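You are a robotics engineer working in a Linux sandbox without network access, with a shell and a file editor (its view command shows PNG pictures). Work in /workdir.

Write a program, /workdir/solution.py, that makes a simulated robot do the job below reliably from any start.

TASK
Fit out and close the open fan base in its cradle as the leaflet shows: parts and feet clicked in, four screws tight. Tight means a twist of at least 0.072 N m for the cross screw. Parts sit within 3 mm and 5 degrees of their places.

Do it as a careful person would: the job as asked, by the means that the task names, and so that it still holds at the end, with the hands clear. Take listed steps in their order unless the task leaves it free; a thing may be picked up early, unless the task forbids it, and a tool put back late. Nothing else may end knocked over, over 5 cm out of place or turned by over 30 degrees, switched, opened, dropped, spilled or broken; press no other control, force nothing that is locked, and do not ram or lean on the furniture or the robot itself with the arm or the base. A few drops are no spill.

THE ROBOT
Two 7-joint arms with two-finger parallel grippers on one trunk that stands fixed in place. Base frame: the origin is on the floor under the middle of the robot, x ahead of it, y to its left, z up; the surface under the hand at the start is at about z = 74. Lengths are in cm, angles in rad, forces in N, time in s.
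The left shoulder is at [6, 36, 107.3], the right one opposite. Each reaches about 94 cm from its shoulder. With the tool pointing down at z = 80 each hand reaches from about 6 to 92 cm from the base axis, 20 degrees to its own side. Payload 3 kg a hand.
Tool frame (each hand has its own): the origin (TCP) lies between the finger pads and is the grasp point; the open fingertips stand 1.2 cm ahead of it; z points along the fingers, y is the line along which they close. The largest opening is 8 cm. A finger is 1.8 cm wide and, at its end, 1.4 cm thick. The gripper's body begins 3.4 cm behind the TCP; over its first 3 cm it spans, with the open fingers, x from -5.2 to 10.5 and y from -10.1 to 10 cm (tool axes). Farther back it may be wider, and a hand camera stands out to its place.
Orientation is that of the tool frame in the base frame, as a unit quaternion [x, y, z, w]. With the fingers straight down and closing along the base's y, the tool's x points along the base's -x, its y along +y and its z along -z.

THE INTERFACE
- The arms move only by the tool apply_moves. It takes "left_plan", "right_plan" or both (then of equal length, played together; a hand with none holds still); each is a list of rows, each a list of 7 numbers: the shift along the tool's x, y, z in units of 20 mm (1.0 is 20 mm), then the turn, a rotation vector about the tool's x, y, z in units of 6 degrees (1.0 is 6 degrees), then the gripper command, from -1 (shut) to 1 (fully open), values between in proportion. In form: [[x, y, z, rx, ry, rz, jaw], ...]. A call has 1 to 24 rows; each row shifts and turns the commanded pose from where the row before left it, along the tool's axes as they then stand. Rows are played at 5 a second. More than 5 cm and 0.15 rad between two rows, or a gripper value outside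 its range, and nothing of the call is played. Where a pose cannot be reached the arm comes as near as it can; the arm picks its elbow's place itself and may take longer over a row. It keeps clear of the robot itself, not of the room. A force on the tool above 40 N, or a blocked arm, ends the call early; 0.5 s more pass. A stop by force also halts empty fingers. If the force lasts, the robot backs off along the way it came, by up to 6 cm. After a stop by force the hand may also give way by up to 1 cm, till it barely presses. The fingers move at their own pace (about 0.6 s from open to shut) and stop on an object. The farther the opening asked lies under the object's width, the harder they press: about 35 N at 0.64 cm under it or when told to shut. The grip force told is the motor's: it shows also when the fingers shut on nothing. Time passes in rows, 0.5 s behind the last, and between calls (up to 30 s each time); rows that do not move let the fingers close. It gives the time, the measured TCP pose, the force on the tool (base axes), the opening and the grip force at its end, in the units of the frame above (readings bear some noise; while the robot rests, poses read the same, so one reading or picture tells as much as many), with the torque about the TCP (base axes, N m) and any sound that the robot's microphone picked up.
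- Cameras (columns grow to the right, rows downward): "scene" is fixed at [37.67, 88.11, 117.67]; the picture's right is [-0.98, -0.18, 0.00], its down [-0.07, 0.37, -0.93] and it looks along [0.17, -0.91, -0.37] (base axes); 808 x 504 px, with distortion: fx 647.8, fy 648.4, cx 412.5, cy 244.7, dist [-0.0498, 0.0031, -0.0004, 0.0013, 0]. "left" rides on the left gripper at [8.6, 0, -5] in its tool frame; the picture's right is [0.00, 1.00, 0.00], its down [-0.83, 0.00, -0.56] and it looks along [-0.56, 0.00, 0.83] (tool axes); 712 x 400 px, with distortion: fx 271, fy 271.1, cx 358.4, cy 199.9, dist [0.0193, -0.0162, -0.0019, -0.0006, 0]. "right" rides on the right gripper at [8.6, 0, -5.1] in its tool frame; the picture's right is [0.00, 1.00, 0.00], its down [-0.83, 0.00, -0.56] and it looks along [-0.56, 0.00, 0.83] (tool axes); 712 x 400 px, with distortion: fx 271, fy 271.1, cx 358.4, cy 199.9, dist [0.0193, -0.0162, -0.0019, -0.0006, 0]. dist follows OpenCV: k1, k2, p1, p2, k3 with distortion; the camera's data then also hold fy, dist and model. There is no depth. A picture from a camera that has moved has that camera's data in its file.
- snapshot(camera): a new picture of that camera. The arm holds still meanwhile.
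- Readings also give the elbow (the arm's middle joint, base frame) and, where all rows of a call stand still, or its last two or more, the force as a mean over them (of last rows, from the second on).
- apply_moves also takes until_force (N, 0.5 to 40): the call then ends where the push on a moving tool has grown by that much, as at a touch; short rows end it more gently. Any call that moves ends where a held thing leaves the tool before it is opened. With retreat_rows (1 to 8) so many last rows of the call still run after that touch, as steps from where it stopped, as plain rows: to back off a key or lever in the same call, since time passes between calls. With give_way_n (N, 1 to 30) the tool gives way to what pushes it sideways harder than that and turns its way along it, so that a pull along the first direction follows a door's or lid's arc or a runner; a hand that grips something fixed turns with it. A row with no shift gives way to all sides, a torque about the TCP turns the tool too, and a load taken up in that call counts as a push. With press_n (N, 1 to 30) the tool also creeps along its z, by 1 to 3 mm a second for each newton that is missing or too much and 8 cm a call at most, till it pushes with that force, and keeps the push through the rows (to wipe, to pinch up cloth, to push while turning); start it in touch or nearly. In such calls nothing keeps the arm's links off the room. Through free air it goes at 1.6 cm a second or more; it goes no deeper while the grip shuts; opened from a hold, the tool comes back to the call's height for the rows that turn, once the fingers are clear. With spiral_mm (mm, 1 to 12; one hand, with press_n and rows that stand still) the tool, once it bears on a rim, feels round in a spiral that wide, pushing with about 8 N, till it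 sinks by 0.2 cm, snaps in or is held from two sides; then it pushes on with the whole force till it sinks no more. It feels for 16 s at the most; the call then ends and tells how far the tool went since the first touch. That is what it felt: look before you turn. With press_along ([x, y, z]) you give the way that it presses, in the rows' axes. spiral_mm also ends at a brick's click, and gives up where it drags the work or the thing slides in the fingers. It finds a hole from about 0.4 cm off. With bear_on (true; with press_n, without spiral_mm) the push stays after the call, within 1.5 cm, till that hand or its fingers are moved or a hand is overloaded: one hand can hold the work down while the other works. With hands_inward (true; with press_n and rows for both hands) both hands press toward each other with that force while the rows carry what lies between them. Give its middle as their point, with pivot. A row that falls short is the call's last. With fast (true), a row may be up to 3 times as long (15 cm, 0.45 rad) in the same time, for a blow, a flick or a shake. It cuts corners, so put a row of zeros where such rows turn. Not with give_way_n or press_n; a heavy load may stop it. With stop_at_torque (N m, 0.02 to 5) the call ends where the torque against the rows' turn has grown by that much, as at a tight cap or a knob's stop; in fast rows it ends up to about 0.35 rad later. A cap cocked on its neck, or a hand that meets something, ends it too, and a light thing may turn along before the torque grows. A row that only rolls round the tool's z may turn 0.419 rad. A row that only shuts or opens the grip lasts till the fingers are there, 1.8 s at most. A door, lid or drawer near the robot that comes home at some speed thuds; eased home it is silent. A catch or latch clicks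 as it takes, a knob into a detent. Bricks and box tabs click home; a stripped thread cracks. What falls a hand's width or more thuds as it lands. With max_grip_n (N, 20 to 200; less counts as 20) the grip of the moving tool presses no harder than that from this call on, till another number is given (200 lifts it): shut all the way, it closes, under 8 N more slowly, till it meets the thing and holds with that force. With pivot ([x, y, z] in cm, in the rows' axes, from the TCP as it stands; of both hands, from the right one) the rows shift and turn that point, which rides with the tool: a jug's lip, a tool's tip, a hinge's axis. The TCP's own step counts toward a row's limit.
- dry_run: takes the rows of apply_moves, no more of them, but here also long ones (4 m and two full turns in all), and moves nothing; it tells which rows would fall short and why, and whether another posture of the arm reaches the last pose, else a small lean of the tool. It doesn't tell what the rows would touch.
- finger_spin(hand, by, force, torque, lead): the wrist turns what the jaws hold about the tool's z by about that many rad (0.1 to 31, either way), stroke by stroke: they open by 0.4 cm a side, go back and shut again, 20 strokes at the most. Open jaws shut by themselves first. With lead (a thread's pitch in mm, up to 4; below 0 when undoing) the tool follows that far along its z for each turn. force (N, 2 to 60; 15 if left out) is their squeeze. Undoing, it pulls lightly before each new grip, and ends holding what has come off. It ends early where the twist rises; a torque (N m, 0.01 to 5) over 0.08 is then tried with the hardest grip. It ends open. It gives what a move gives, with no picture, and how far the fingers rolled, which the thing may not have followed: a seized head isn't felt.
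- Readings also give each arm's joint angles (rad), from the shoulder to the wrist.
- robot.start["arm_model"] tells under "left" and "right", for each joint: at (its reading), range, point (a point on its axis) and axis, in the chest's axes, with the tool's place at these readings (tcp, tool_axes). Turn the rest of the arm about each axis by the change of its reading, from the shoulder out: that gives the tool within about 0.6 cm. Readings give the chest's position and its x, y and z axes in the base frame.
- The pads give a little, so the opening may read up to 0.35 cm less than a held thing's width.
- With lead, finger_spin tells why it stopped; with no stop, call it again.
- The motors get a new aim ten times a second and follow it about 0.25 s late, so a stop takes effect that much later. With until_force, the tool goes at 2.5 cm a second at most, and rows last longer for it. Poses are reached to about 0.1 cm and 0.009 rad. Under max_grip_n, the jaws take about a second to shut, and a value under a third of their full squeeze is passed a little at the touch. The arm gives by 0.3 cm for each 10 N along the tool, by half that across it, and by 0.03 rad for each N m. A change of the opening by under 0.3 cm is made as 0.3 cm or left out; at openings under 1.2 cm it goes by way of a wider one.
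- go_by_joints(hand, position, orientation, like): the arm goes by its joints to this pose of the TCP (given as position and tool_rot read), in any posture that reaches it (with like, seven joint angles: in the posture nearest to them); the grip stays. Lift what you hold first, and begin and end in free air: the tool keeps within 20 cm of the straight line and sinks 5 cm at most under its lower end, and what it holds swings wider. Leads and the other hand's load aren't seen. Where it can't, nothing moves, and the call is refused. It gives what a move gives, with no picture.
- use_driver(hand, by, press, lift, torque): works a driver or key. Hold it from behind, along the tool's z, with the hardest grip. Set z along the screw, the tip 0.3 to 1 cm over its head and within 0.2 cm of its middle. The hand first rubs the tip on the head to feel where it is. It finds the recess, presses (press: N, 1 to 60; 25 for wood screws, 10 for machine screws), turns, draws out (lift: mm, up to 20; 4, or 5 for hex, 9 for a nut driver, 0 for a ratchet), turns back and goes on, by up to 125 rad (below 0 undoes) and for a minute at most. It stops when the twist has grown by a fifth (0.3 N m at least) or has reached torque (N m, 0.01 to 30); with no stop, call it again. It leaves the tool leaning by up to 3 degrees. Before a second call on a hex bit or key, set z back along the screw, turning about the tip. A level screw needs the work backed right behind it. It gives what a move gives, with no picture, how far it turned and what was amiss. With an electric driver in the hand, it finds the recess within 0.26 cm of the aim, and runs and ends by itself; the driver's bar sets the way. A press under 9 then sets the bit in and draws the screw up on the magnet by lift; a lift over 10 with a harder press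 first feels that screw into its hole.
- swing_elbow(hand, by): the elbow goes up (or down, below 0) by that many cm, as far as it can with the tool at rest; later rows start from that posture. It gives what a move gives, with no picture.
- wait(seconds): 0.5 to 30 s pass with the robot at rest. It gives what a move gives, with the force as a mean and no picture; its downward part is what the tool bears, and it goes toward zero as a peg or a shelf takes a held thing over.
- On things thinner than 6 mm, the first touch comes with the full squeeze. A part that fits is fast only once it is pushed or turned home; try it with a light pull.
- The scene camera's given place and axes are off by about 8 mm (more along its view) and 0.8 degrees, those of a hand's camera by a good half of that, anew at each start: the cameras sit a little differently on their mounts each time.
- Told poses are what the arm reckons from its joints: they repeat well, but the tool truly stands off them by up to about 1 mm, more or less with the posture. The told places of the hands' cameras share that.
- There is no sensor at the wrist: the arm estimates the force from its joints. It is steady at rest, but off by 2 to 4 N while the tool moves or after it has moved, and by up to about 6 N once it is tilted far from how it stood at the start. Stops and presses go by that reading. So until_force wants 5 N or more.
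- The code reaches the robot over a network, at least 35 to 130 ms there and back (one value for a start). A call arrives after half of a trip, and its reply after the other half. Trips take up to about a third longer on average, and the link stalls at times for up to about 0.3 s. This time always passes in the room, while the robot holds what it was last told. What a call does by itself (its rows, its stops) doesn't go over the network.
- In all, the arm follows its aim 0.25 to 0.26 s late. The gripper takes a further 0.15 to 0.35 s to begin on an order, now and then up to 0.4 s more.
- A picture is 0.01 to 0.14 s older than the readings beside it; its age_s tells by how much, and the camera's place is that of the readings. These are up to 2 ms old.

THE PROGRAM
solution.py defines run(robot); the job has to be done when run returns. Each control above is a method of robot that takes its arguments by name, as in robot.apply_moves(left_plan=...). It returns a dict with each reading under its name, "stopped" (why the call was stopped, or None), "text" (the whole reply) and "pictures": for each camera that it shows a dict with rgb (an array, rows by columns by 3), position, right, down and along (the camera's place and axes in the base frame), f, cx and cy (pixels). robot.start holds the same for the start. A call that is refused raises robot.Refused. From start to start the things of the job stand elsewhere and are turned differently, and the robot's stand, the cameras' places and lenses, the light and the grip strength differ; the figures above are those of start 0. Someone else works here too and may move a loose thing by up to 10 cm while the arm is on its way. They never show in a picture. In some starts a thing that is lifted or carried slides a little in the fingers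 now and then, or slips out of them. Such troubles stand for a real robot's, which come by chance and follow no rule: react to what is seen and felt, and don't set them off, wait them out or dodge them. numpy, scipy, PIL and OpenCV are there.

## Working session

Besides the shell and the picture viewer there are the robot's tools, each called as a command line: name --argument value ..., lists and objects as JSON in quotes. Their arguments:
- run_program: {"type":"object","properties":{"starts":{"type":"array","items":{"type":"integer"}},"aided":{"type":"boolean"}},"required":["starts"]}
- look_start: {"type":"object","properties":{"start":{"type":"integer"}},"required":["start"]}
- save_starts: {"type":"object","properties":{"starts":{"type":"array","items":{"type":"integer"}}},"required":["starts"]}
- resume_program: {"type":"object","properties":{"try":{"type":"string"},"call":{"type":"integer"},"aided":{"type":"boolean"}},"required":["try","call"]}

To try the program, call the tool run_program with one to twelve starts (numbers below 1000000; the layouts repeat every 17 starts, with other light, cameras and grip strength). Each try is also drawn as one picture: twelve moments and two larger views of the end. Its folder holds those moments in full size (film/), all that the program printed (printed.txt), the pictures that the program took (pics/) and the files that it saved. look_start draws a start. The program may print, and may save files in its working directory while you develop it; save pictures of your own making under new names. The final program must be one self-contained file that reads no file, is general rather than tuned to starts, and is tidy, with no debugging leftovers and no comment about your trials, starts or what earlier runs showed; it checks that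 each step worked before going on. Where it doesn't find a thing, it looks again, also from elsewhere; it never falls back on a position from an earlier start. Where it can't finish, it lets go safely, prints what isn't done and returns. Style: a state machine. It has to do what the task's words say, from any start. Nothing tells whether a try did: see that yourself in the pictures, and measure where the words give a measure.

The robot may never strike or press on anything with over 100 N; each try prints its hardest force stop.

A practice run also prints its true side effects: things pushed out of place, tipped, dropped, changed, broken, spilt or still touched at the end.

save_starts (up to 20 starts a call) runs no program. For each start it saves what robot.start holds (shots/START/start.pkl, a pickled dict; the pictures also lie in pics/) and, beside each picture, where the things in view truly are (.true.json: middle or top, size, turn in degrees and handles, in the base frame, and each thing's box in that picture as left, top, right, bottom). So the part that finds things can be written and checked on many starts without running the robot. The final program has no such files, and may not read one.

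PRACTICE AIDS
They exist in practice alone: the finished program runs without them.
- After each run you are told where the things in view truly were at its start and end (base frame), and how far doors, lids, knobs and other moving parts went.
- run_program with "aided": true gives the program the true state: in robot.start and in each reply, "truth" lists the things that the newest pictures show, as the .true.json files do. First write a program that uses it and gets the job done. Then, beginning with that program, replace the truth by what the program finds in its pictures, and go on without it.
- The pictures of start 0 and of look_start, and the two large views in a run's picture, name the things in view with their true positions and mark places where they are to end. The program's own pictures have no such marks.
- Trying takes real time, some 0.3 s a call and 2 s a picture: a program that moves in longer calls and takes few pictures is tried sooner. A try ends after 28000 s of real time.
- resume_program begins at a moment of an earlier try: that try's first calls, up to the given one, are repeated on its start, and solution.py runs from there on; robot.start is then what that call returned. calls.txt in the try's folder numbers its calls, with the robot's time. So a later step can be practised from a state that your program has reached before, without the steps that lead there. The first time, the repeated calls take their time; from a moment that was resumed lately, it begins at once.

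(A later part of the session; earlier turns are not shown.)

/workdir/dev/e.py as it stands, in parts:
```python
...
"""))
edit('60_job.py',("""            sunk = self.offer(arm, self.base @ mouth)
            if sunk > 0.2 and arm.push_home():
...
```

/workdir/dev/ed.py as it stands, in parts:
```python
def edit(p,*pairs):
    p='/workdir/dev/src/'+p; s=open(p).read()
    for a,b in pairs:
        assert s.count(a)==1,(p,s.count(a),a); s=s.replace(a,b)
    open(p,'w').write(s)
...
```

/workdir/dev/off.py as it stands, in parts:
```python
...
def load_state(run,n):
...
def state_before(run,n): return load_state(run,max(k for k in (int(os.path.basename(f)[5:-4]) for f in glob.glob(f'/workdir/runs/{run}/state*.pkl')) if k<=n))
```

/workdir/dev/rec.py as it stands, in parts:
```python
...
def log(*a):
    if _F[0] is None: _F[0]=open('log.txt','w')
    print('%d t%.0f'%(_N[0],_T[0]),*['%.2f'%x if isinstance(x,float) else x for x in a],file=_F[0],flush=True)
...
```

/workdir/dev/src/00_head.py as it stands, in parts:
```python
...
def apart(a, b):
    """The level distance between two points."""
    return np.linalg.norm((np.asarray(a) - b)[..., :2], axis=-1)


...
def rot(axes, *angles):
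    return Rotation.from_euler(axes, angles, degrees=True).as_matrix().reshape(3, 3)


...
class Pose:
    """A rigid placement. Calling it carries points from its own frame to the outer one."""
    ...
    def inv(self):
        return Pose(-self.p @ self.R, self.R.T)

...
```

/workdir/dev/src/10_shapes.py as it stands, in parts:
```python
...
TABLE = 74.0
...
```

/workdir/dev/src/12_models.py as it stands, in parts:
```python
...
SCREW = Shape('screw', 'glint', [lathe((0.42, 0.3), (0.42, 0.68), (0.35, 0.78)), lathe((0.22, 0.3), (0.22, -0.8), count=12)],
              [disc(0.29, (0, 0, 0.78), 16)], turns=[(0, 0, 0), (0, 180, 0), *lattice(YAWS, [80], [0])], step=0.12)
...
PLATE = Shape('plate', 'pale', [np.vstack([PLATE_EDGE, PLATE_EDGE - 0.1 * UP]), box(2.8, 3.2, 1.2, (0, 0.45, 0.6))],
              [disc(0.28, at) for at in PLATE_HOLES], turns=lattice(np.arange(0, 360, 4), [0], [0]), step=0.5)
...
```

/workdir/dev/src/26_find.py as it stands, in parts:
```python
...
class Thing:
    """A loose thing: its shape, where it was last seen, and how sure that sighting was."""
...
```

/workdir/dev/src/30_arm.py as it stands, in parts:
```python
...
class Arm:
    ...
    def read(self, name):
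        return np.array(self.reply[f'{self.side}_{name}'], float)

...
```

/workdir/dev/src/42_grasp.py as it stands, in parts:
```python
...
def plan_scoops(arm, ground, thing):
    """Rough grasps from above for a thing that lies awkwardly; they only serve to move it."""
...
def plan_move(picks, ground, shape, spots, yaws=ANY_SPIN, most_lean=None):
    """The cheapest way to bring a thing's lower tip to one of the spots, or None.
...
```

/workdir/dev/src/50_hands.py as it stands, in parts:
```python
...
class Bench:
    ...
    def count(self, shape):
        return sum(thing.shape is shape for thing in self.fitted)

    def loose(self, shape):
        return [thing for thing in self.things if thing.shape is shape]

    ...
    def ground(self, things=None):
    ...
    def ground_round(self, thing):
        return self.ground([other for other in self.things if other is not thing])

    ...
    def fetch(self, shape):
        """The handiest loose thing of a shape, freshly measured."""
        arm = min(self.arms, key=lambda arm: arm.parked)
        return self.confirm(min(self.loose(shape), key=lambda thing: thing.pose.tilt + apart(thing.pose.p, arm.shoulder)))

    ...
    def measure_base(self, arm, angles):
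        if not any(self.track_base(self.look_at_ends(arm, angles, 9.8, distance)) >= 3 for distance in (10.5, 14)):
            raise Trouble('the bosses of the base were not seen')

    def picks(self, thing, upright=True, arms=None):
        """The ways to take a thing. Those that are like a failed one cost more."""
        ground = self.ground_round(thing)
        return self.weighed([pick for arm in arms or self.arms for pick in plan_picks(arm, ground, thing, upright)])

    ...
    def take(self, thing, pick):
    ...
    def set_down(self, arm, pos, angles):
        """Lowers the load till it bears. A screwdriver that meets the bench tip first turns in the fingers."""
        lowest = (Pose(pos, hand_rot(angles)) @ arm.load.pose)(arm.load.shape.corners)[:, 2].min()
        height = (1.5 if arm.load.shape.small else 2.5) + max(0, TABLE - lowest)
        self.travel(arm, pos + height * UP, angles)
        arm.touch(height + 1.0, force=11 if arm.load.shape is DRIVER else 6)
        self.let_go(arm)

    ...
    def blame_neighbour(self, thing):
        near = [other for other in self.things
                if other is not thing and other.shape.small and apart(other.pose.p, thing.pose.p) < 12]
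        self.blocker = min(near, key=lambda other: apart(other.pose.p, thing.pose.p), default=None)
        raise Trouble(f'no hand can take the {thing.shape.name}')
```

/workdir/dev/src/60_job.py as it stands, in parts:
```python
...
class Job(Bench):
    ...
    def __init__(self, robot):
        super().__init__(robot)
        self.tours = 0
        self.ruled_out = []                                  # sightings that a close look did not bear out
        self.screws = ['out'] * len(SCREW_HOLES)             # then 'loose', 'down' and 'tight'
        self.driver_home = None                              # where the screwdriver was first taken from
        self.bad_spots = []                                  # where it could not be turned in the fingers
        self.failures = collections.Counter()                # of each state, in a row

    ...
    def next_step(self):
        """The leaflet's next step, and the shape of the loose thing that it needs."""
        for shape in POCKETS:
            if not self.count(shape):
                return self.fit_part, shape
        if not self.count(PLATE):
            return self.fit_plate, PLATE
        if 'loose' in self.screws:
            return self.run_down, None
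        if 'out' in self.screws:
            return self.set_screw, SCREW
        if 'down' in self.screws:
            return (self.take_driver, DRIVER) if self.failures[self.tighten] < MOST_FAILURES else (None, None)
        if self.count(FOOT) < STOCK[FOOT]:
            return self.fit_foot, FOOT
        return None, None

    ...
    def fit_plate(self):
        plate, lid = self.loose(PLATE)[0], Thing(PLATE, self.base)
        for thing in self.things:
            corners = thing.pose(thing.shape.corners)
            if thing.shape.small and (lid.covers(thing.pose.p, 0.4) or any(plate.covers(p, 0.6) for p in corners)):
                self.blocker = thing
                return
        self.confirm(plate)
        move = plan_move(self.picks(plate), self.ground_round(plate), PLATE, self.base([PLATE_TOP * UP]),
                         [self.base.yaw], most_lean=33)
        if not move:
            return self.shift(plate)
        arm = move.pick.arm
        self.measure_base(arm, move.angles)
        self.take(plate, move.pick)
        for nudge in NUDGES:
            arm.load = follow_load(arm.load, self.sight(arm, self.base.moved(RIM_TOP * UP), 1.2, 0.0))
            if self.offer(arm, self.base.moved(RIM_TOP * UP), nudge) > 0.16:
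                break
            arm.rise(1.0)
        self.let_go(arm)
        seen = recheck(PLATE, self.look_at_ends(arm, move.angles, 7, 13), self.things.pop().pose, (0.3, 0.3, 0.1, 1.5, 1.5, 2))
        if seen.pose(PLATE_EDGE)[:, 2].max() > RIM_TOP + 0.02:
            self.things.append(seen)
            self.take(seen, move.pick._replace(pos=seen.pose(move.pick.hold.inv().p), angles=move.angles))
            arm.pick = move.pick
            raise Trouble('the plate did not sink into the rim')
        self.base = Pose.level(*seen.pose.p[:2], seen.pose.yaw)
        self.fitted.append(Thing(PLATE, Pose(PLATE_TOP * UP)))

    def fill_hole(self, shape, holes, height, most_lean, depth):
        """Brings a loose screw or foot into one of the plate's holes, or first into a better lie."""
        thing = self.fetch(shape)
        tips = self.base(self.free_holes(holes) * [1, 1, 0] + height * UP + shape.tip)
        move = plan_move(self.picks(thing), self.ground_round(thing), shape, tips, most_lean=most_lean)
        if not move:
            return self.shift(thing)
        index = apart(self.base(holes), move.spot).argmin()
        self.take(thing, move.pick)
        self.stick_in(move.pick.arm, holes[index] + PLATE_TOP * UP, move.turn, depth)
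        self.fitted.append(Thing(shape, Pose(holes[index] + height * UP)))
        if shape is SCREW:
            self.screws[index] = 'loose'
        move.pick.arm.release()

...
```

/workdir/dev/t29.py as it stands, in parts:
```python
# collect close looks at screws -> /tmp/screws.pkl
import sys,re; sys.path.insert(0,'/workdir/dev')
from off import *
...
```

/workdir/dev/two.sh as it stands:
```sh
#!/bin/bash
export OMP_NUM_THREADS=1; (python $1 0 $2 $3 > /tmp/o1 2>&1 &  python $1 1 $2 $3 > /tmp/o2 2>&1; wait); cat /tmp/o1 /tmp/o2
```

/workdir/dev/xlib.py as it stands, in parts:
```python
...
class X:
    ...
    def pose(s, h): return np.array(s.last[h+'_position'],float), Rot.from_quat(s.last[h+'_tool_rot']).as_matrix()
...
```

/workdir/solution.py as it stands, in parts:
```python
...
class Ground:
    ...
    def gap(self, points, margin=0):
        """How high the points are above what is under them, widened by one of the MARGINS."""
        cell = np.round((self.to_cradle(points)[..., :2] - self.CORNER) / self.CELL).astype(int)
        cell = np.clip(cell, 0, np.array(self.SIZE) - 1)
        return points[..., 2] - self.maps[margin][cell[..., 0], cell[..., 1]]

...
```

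```bash
cd /workdir/dev; cat > /tmp/e10.py <<'EOF'
import sys; sys.path.insert(0,'/workdir/dev'); from ed import *
edit('60_job.py',("""        self.driver_home = None                              # where the screwdriver was first taken from
""","""        self.plate_home = self.driver_home = None            # where these were first taken from
"""),("# where it could not be turned","# where the screwdriver could not be turned"),
("""        if not self.count(PLATE):
            return self.fit_plate, PLATE
""","""        if not self.count(PLATE):
            raised = self.plate_home and any(plate.pose.p[2] > TABLE + 0.6 for plate in self.loose(PLATE))
            return self.restore_plate if raised else self.fit_plate, PLATE
"""),
("""        arm = move.pick.arm
        self.measure_base(arm, move.angles)
        self.take(plate""","""        arm, self.plate_home = move.pick.arm, self.plate_home or plate.pose
        self.measure_base(arm, move.angles)
        self.take(plate"""),
("""            self.take(seen, move.pick._replace(pos=seen.pose(move.pick.hold.inv().p), angles=move.angles))
            arm.pick = move.pick
""",""),
("""    def fill_hole(""",'''    def restore_plate(self):
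        """Takes a plate that lies on the rim or the cradle back to the bench, so that the base can be seen again."""
        plate, home = self.fetch(PLATE), self.plate_home
        move = plan_move(self.picks(plate), self.ground_round(plate), PLATE, home([PLATE.tip]), [home.yaw], most_lean=33)
        if not move:
            self.blame_neighbour(plate)
        self.take(plate, move.pick)
        self.set_down(move.pick.arm, move.pos, move.angles)

    def fill_hole('''))
EOF
python /tmp/e10.py; cat > t43.py <<'EOF'
from t29 import *
for run in ('030_start33','030_start29'):
    T=open(f'/workdir/runs/{run}/log.txt').read(); n=int(re.findall(r'(\d+) t\d+ TROUBLE no hand can take the screw\b',T)[-1]); J=state_before(run,n)
    for th in J.loose(SCREW):
        if th.pose.tilt<20: continue
        g=J.ground_round(th); P=J.picks(th,False); S=[p for a in J.arms for p in plan_scoops(a,g,th)]
        print(run,J.cradle.inv()(th.pose.p),th.pose.R[:,2],len(P),len(S),[(t.shape.name,J.cradle.inv()(t.pose.p).round(1)) for t in J.things if apart(t.pose.p,th.pose.p)<8 and t is not th])
EOF
ulimit -v 3000000; timeout 400 python t43.py
```

```text
030_start29 [-9.36 -9.09 74.38] [-0.24  0.96  0.18] 0 0 []
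```

```bash
cd /workdir/dev; grep "no hand can" -B3 ../runs/030_start33/log.txt | tail -4 | cut -c1-150; cat > t44.py <<'EOF'
# where can a dropped screw be taken?
from t29 import *
J=load_state('032_start%s'%('67','62')[int(sys.argv[1])],0) if 0 else state_before('032_start%s'%('67','62')[int(sys.argv[1])],400); J.things=[]; g=J.ground(); print(J.cradle.p)
rng=np.random.default_rng(0); out=[]
for x,y in [(-9.3,y) for y in(-13,-9,-4.5,0,4,9,13)]+[(9.3,y) for y in(-9,0,4,9)]+[(0,14.6),(5,14.6),(0,-14.6),(4,-15.7),(0,-16.8),(-7.6,0),(-7.5,9),(-6,-11),(7.5,9),(7.6,0),(4,13),(-10.5,0),(-12,0),(11,0),(0,5),(5,0)]:
    r=''
    for yaw in (10,100,None):
        R=rot('ZX',yaw,80) if yaw else np.eye(3); p=J.cradle([x,y,0])
        if yaw==100 and abs(x)==9.3: p[0]+=np.sign(x)*.35
        if yaw==10 and 14<abs(y)<15: p[1]+=np.sign(y)*.35
        p[2]-=g.gap(p)+(SCREW.corners@R[2]).min(); th=Thing(SCREW,Pose(p,R))
        P=J.picks(th,False); S=[p for a in J.arms for p in plan_scoops(a,g,th)]; r+='P' if P else 's' if S else '-'
    out.append('%s,%s:%s'%(x,y,r))
print(' '.join(out))
EOF
ulimit -v 3000000; timeout 500 ./two.sh t44.py
```

```text
508 t784  plan fill_hole None
508 t784  plan plan_racking None
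508 t784  plan shift None
508 t784 TROUBLE no hand can take the screw ['r tcp [47.85 -0.71 82.17] tip None F[ 0.8 -0.3  0. ] M[-0.03 -0.16  0.17] w7.96']
[59.  1.  0.]
-9.3,-13:ssP -9.3,-9:--P -9.3,-4.5:--P -9.3,0:--P -9.3,4:--P -9.3,9:--P -9.3,13:ssP 9.3,-9:-PP 9.3,0:-PP 9.3,4:-PP 9.3,9:-PP 0,14.6:--P 5,14.6:--P 0,-14.6:P-P 4,-15.7:P-P 0,-16.8:-sP -7.6,0:--P -7.5,9:ssP -6,-11:ssP 7.5,9:sPP 7.6,0:--P 4,13:-sP -10.5,0:-PP -12,0:sPP 11,0:sPP 0,5:PPP 5,0:PPP
[63.97 11.03  0.  ]
-9.3,-13:ssP -9.3,-9:--P -9.3,-4.5:--P -9.3,0:--P -9.3,4:--P -9.3,9:--P -9.3,13:ssP 9.3,-9:-PP 9.3,0:-PP 9.3,4:-PP 9.3,9:-PP 0,14.6:--P 5,14.6:--P 0,-14.6:P-P 4,-15.7:P-P 0,-16.8:-sP -7.6,0:--P -7.5,9:ssP -6,-11:ssP 7.5,9:ssP 7.6,0:--P 4,13:-sP -10.5,0:-PP -12,0:sPP 11,0:sPP 0,5:PPP 5,0:PPP
```

```bash
cd /workdir; ls dev dev/src; wc -l dev/src/*
```

```text
dev:
ba1.pkl
ba1.py
cal.pkl
cr0.pkl
e.py
e1.py
e10.py
e11.py
e2.py
e3.py
e4.py
e5.py
e6.py
e7.py
e8.py
e9.py
ed.py
geo.py
ins.py
ins2.py
l.sh
lay.py
lint.py
mk.sh
mont.py
off.py
p.py
par.sh
rec.py
src
t1.py
t10.py
t11.py
t12.py
t13.py
t14.py
t15.py
t16.py
t2.py
t20.py
t21.py
t22.py
t23.py
t24.py
t25.py
t26.py
t27.py
t28.py
t29.py
t3.py
t30.py
t31.py
t32.py
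t33.py
t34.py
t35.py
t36.py
t37.py
t38.py
t39.py
t4.py
t40.py
t41.py
t42.py
t43.py
t44.py
t5.py
t6.py
t7.py
t8.py
t9.py
tw.py
two.sh
v.py
xlib.py

dev/src:
00_head.py
10_shapes.py
12_models.py
20_see.py
22_spots.py
24_fit.py
26_find.py
30_arm.py
40_plan.py
42_grasp.py
50_hands.py
60_job.py
   103 dev/src/00_head.py
    55 dev/src/10_shapes.py
    97 dev/src/12_models.py
   181 dev/src/20_see.py
    67 dev/src/22_spots.py
    55 dev/src/24_fit.py
   206 dev/src/26_find.py
   334 dev/src/30_arm.py
    62 dev/src/40_plan.py
   155 dev/src/42_grasp.py
   279 dev/src/50_hands.py
   400 dev/src/60_job.py
  1994 total
```

```bash
cd /workdir/dev; cat src/60_job.py
```

```text
# ---------------------------------------------------------------------------------- the job

STOCK = {PLATE: 1, DRIVER: 1, CAPACITOR: 1, TERMINAL: 1, SWITCH: 1, FOOT: 3, SCREW: 4}
# The parts in the leaflet's order: the mouth of each pocket, the yaws at which the part may sit
# in it, and the hand's yaw against the part that takes it by its narrow sides.
POCKETS = {CAPACITOR: ((0, 5.6, 77.8), [0], 90), SWITCH: ((0, -0.4, 77.8), [0, 180], 90),
           TERMINAL: ((0, -5.9, 77.8), [0, 180], 0)}
SCREW_LOOSE, SCREW_DOWN, FOOT_HOME = 79.9, 79.42, 80.4       # heights of their middles
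HEAD_ABOVE_RIM, PITCH = 0.31, 0.08                           # of a seated screw; of its thread
TWIST = 0.24                                                 # N m, well above what is asked and the reading's noise
MOST_FAILURES, MOST_STEPS = 6, 90


class Job(Bench):
    """The state machine. Each state does one step and checks it; next_state reads off what is left."""

    def __init__(self, robot):
        super().__init__(robot)
        self.tours = 0
        self.ruled_out = []                                  # sightings that a close look did not bear out
        self.screws = ['out'] * len(SCREW_HOLES)             # then 'loose', 'down' and 'tight'
        self.plate_home = self.driver_home = None            # where these were first taken from
        self.bad_spots = []                                  # where the screwdriver could not be turned in the fingers
        self.failures = collections.Counter()                # of each state, in a row

    def lacking(self, shape):
        return STOCK[shape] - self.count(shape) - len(self.loose(shape))

    def next_step(self):
        """The leaflet's next step, and the shape of the loose thing that it needs."""
        for shape in POCKETS:
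            if not self.count(shape):
                return self.fit_part, shape
        if not self.count(PLATE):
            raised = self.plate_home and any(plate.pose.p[2] > TABLE + 0.6 for plate in self.loose(PLATE))
            return self.restore_plate if raised else self.fit_plate, PLATE
        if 'loose' in self.screws:
            return self.run_down, None
        if 'out' in self.screws:
            return self.set_screw, SCREW
        if 'down' in self.screws:
            return (self.take_driver, DRIVER) if self.failures[self.tighten] < MOST_FAILURES else (None, None)
        if self.count(FOOT) < STOCK[FOOT]:
            return self.fit_foot, FOOT
        return None, None

    def next_state(self):
        (step, shape), arm = self.next_step(), self.carrier
        if not self.cradle:
            return self.find_cradle
        if arm and arm.load.shape is DRIVER:
            x, y, z = arm.load.pose.inv()(PADS)
            firm = np.hypot(x, y) < 0.9 and 5 < z < 7.6 and arm.width > arm.pick.width - 0.2
            return self.tighten if step == self.take_driver and firm else self.return_driver
        if arm:
            return self.put_back
        if step and self.doubted:
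            return self.check_neighbour
        if step and any(map(self.lacking, STOCK)) and (self.failures[self.search] < 3 or (shape and not self.loose(shape))):
            return self.search
        if self.blocker:
            return self.make_room
        return self.restore_driver if self.driver_astray() and self.failures[self.restore_driver] < 4 else step

    def find_cradle(self):
        cradle, score = find_cradle([arm.shoot() for arm in self.arms])
        if score < 0.45:
            for arm in self.arms:
                arm.go(np.array([55.0, 16 * arm.sign, arm.pos[2] + 2]))
            raise Trouble('the cradle was not seen')
        self.cradle = self.base = cradle

    def tour(self):
        """Both hands look over the bench, each time from a little elsewhere; at first this calibrates the cameras."""
        aside = ring(2.5 * min(self.tours, 1), 0, 5)[2 * self.tours % 5]
        self.tours += 1
        views = []
        for arm in sorted(self.arms[::-1], key=lambda arm: arm.parked):
            own = [self.look(arm, *station(arm, self.cradle.moved(aside), *stop)) for stop in TOURS[arm.side]]
            if not arm.cradle:
                cradle, base, good = calibrate(arm, own, self.cradle)
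                if good < 25:
                    arm.mount = Pose()
                    raise Trouble(f'the {arm.side} camera did not make out the cradle')
                self.cradle, self.base, arm.cradle = cradle, base, cradle
            views += own
        return views

    def search(self):
        """Looks for the things that lack: round the place where one was lost, else over the whole bench."""
        views, yaws = [], [70 * self.tours]
        for _ in range(0 if self.lost is None else 2):
            views += self.look_closely(self.lost + UP * (1 - self.ground().gap(self.lost)), self.ground(), 1.5, yaws)
        if not views or self.failures[self.search]:
            views += self.tour()
        views = [view.in_frame(view.arm.cradle @ self.cradle.inv()) for view in views]
        survey = Survey(views, self.cradle, self.ground([]), self.lost, HOLDER_TOP if self.tours == 1 else RIM_TOP)
        for shape in filter(self.lacking, STOCK):
            decoys = 2 * [thing.pose.p for thing in self.ruled_out if thing.shape is shape]
            decoys += list(self.round_marks()) if shape is SCREW else []
            found = survey.find(shape, self.lacking(shape), self.support(shape), self.others(), decoys)
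            for thing in found[:self.lacking(shape) + 5]:
                if self.lacking(shape) and not any(other.covers(thing.pose.p, 0.3) for other in self.others()):
                    self.ruled_out.append(thing)
                    if (thing.score > SURE and self.lost is None) or self.inspect(thing):
                        self.things.append(self.ruled_out.pop())
        if any(map(self.lacking, STOCK)):
            raise Trouble('not found: ' + ', '.join(shape.name for shape in filter(self.lacking, STOCK)))
        self.lost = None

    def check_neighbour(self):
        self.confirm(self.doubted.pop())

    def make_room(self):
        thing, self.blocker = self.blocker, None
        self.shift(self.confirm(thing))

    def put_back(self):
        arm = self.carrier
        racks = arm.load.shape is SCREW and arm.pick.lean is not None and not self.failures[self.put_back]
        move = self.plan_racking([arm.pick], self.ground()) if racks else None
        if move:
            return self.rack(move)
        self.set_down(arm, arm.pick.pos, arm.pick.angles)

    def fit_part(self):
        shape = self.next_step()[1]
        place, yaws, spin = POCKETS[shape]
        part = self.fetch(shape)
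        picks = [pick for pick in self.picks(part) if pick.spin % 180 == spin]
        move = plan_move(picks, self.ground_round(part), shape, self.base([place]) - 0.8 * UP, yaws, most_lean=33)
        if not move:
            return self.shift(part)
        arm, mouth = move.pick.arm, Pose(place, move.turn)
        self.measure_base(arm, move.angles)
        self.take(part, move.pick)
        for _ in range(3):
            arm.load = follow_load(arm.load, self.sight(arm, self.base @ mouth, 1.2, 0.55))
            if self.offer(arm, self.base @ mouth) > 0.2:
                arm.push_home()
            if arm.clicked:
                self.fitted.append(Thing(shape, self.base.inv() @ arm.tool @ arm.load.pose))
                return arm.release()
            arm.rise(2.5)
            self.measure_base(arm, move.angles)
        raise Trouble(f'the {shape.name} did not click in')

    def fit_plate(self):
        plate, lid = self.loose(PLATE)[0], Thing(PLATE, self.base)
        for thing in self.things:
            corners = thing.pose(thing.shape.corners)
            if thing.shape.small and (lid.covers(thing.pose.p, 0.4) or any(plate.covers(p, 0.6) for p in corners)):
                self.blocker = thing
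                return
        self.confirm(plate)
        move = plan_move(self.picks(plate), self.ground_round(plate), PLATE, self.base([PLATE_TOP * UP]),
                         [self.base.yaw], most_lean=33)
        if not move:
            return self.shift(plate)
        arm, self.plate_home = move.pick.arm, self.plate_home or plate.pose
        self.measure_base(arm, move.angles)
        self.take(plate, move.pick)
        for nudge in NUDGES:
            arm.load = follow_load(arm.load, self.sight(arm, self.base.moved(RIM_TOP * UP), 1.2, 0.0))
            if self.offer(arm, self.base.moved(RIM_TOP * UP), nudge) > 0.16:
                break
            arm.rise(1.0)
        self.let_go(arm)
        seen = recheck(PLATE, self.look_at_ends(arm, move.angles, 7, 13), self.things.pop().pose, (0.3, 0.3, 0.1, 1.5, 1.5, 2))
        if seen.pose(PLATE_EDGE)[:, 2].max() > RIM_TOP + 0.02:
            self.things.append(seen)
            raise Trouble('the plate did not sink into the rim')
        self.base = Pose.level(*seen.pose.p[:2], seen.pose.yaw)
        self.fitted.append(Thing(PLATE, Pose(PLATE_TOP * UP)))

    def restore_plate(self):
        """Takes a plate that lies on the rim or the cradle back to the bench, so that the base can be seen again."""
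        plate, home = self.fetch(PLATE), self.plate_home
        move = plan_move(self.picks(plate), self.ground_round(plate), PLATE, home([PLATE.tip]), [home.yaw], most_lean=33)
        if not move:
            self.blame_neighbour(plate)
        self.take(plate, move.pick)
        self.set_down(move.pick.arm, move.pos, move.angles)

    def fill_hole(self, shape, holes, height, most_lean, depth):
        """Brings a loose screw or foot into one of the plate's holes, or first into a better lie."""
        thing = self.fetch(shape)
        tips = self.base(self.free_holes(holes) * [1, 1, 0] + height * UP + shape.tip)
        move = plan_move(self.picks(thing), self.ground_round(thing), shape, tips, most_lean=most_lean)
        if not move:
            return self.shift(thing)
        index = apart(self.base(holes), move.spot).argmin()
        self.take(thing, move.pick)
        self.stick_in(move.pick.arm, holes[index] + PLATE_TOP * UP, move.turn, depth)
        self.fitted.append(Thing(shape, Pose(holes[index] + height * UP)))
        if shape is SCREW:
            self.screws[index] = 'loose'
        move.pick.arm.release()

    def set_screw(self):
        self.fill_hole(SCREW, SCREW_HOLES, SCREW_LOOSE, 30, 0.33)

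    def fit_foot(self):
        self.fill_hole(FOOT, FOOT_HOLES, FOOT_HOME, 24, 0.12)

    def find_head(self, view, index, height):
        """The middle of a screw that stands in its hole."""
        self.track_base([view])
        expected = self.base @ Pose(SCREW_HOLES[index] + height * UP)
        seen = recheck(SCREW_HEAD, [view], expected, (0.12, 0.12, 0.01, 0.1, 0.1, 0.1))
        return seen.pose.p if seen.score > 0.3 else expected.p

    def run_down(self):
        """Spins a loose screw down with the fingertips, which ride just above the rim, and feels how high it stands."""
        index, screw = self.screws.index('loose'), self.fitted[-1]
        pos = self.base(SCREW_HOLES[index] + (RIM_TOP + 3.7) * UP)
        arm = max(self.arms, key=lambda arm: min(arm.posture(pos, np.zeros(3))[0], 3) - arm.parked)
        self.travel(arm, pos, np.zeros(3), 1.8)
        head = self.find_head(arm.shoot(), index, screw.pose.p[2])
        arm.settle(at_height(head, RIM_TOP + 2.4), arm.angles)
        arm.touch(1.8)
        rim = arm.tool.p[2]
        start = heading(pos - arm.shoulder) + arm.twist_range.mean() + STROKE / 2
        for _ in range(3):
            arm.settle(at_height(head, rim + 0.14), arm.angles * [1, 0, 0])
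            for _ in range(int(np.clip((screw.pose.p[2] - SCREW_DOWN) / PITCH * 360 / STROKE + 1, 2, 9))):
                if not arm.stroke(start):
                    break
            arm.rise(1.2)
            arm.go(arm.pos, np.zeros(3))
            arm.grip(0.0)
            arm.touch(1.6)
            proud = arm.tool.p[2] - rim - HEAD_ABOVE_RIM
            screw.pose = Pose(SCREW_HOLES[index] + (SCREW_DOWN + max(proud, 0)) * UP)
            arm.rise(1.2)
            if proud < -0.22:
                self.screws[index], self.lost = 'out', head
                self.fitted.remove(screw)
                raise Trouble('a screw has left its hole')
            if proud < 0.05:
                self.screws[index] = 'down'
                return
            arm.grip(1.8)
        raise Trouble('a screw did not go down')

    def show_driver(self, arm, tip, yaw):
        """Holds the screwdriver upright with its tip at a point, and sees how it sits in the fingers."""
        angles = np.array([yaw, arm.lean, 0])
        view = self.look(arm, tip - hand_rot(angles) @ arm.load.pose(DRIVER.tip), angles)
        arm.load = follow_driver(arm.load, view)
        if arm.load.score < 0.3:
            raise Trouble('the screwdriver was not made out in the fingers')
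        return view

    def swivel(self, arm, lean):
        """Lets a wall hold the screwdriver's tip, and turns the hand about its pads to another pitch."""
        spot, yaw = plan_swivel(arm, self.cradle, self.ground(), self.things, lean, self.bad_spots)
        self.bad_spots.append(spot)
        self.show_driver(arm, spot + 3.5 * UP, yaw)
        if abs(arm.lean - arm.angles[1]) > 12:
            return
        angles = np.array([yaw, arm.lean, 0])
        pos = spot + BIT_POINT * UP - hand_rot(angles) @ arm.load.pose(DRIVER.tip)
        arm.go(pos + 3 * UP, angles, step=2.0)
        if not arm.touch(4.2) or arm.pos[2] > pos[2] + 0.9:
            raise Trouble('the screwdriver did not meet the bench')
        toward = rot('Z', yaw) @ [np.sign(lean - arm.lean), 0, 0]
        pads = arm.tool(PADS) + 0.3 * UP + toward
        steps = lattice([yaw], span(arm.lean, lean, 3), [0])
        arm.go(arm.pos + 0.3 * UP)
        arm.follow([(pads - hand_rot(step) @ PADS, step) for step in steps], step=0.4)
        arm.load.pose = Pose(PADS, rot('Y', lean - arm.lean)) @ Pose(-PADS) @ arm.load.pose
        arm.rise(3.0)
        self.show_driver(arm, arm.tip, yaw)
        if abs(arm.lean - lean) > 8:
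            raise Trouble('the screwdriver did not turn in the fingers')
        self.bad_spots.pop()

    def take_driver(self):
        driver = self.fetch(DRIVER)
        above = self.base(SCREW_HOLES + (PLATE_TOP + 20) * UP)
        picks = self.picks(driver, arms=[arm for arm in self.arms if arm.posture(above, np.zeros(3))[0].min() > 0.5])
        if not picks:
            self.blame_neighbour(driver)
        pick = min(picks, key=lambda pick: pick.cost + abs(pick.lean) / 60 + (pick.lean > 0))
        self.take(driver, pick)
        self.driver_home = self.driver_home or driver.pose

    def tighten(self):
        """Sets the bit on a seated screw and turns till it has dropped into the cross and the twist has risen."""
        arm, index, retry = self.carrier, self.screws.index('down'), self.failures[self.tighten] % 3
        if abs(arm.lean) > 8:
            return self.swivel(arm, 0)
        hole = self.base(SCREW_HOLES[index] + PLATE_TOP * UP)
        yaw = heading(hole - arm.shoulder) + arm.twist_range.mean() + 110 - 20 * retry
        spots, clutter = self.plain_spots(hole, yaw, 1.0)
        view = self.show_driver(arm, spots[clutter.argmin()] + rot('Z', yaw) @ [-1.0, 0, 2.8], yaw)
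        if abs(arm.lean) > 8:
            return
        bit = recheck(BIT, [view.in_frame(view.tool)], arm.load.pose, (0.35, 0.1, 0.01, 0.01, 0.01, 0.01))
        off = (bit.pose.p - arm.load.pose.p) * [(0.6, 0.2, 1.0)[retry], 1, 0] * (bit.score > 0.25)
        aim = self.find_head(view, index, SCREW_DOWN) + 2.1 * UP - arm.tool.R @ off
        arm.settle(*arm.placing(Pose(aim, rot('Z', (arm.tool @ arm.load.pose).yaw))))
        if not arm.touch(2.2, force=5):
            raise Trouble('the screwdriver did not meet a screw')
        twists, tip = [0.0] * 3, (arm.load.pose(DRIVER.tip) + off).tolist()
        while np.mean(twists[-3:]) < TWIST and arm.posture(arm.pos, arm.angles)[1] > 12 and len(twists) < 36:
            arm.press(9, 2, turn=-3 * arm.tool.R[2], pivot=tip)
            twists.append(arm.read('moment')[2])
        arm.press(5, 2, turn=3.5 * arm.tool.R[2], pivot=tip)
        arm.rise(3.0, step=1.0)
        if np.mean(twists[-3:]) < TWIST:
            raise Trouble('the screwdriver did not get a screw tight')
        self.screws[index] = 'tight'

    def driver_astray(self):
        ends = [DRIVER.tip, -DRIVER.tip]
        return self.driver_home and any(apart(d.pose(ends), self.driver_home(ends)).max() > 3.2 for d in self.loose(DRIVER))

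    def way_home(self, pick, ground):
        """The cost and the hand's pose for laying the screwdriver in its place as some grasp holds it."""
        shifts = lattice([0], span(-1.5, 1.5, 0.5), [0])
        side = np.sign(pick.lean)
        angles = [heading(side * self.driver_home.R[:, 2]), pick.lean - side * self.driver_home.tilt, 0]
        pos = self.driver_home.p + shifts - hand_rot(angles) @ pick.hold.p
        angles = pick.arm.unwound(pos, np.tile(angles, (len(pos), 1)))
        cost = np.minimum(pose_cost(pick.arm, ground, pos, angles, pick.opening), 99) + apart(shifts, 0) / 4
        return cost.min(), pos[cost.argmin()], angles[cost.argmin()]

    def return_driver(self):
        """Lays the screwdriver down where it was, tip first."""
        arm = self.carrier
        side = np.sign(arm.pick.lean)
        if not -5 < side * (arm.pick.lean - arm.lean) < 18:
            return self.swivel(arm, arm.pick.lean - 10 * side)
        self.set_down(arm, *self.way_home(arm.pick, self.ground())[1:])
        self.confirm(self.things[-1])

    def restore_driver(self):
        """Takes a screwdriver that has fallen or rolled back to its place, by any part of its handle."""
        driver = self.fetch(DRIVER)
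        ground = self.ground_round(driver)
        picks = self.weighed([pick._replace(cost=pick.cost + down / 2, hold=pick.hold @ Pose(down * UP))
                              for arm in self.arms for down in (0, 1.5, 3)
                              for pick in plan_picks(arm, ground, Thing(DRIVER, driver.pose @ Pose(-down * UP)), False)])
        if not picks:
            self.blame_neighbour(driver)
        self.take(driver, min(picks, key=lambda pick: pick.cost + self.way_home(pick, ground)[0]))
        self.return_driver()
        if self.driver_astray():
            raise Trouble('the screwdriver is not back in its place')

    def recover(self, trouble):
        """Frees the hands after a failed step."""
        for arm in self.arms:
            if isinstance(trouble, Slip) and arm.load:
                self.lost, arm.load = arm.tool(arm.load.pose.p), None
            if not arm.parked:
                arm.sync()
                if not arm.load and arm.jaw == 0:
                    arm.grip(arm.width + 1.2)
                arm.rise(2.0)

    def attempt(self, action, *arguments):
        """Runs an action. Gives the trouble that it met, if any."""
        try:
            action(*arguments)
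        except (Trouble, self.robot.Refused) as trouble:
            print(f'{action.__name__}: {trouble}')
            return trouble
        return None

    def report(self):
        left = [f'the {shape.name} is not in' for shape in [*POCKETS, PLATE] if not self.count(shape)]
        left += [f'a screw is {stage}, not tight' for stage in self.screws if stage != 'tight']
        left += ['a foot is not in'] * (STOCK[FOOT] - self.count(FOOT))
        left += ['the screwdriver is not back in its place'] * bool(self.driver_astray() or self.lacking(DRIVER))
        print('Not done: ' + '; '.join(left) if left else 'Done: parts, plate and feet are in and the screws are tight.')

    def run(self):
        for _ in range(MOST_STEPS):
            state = self.next_state()
            if state is None or self.failures[state] >= MOST_FAILURES:
                break
            trouble = self.attempt(state)
            self.failures[state] = self.failures[state] + 1 if trouble else 0
            if trouble:
                self.attempt(self.recover, trouble)
        arm = self.carrier
        if arm:
            self.attempt(self.set_down, arm, arm.pick.pos, arm.pick.angles)
        for arm in self.arms if self.cradle else ():
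            self.attempt(self.park, arm)
        self.report()


def run(robot):
    Job(robot).run()
```

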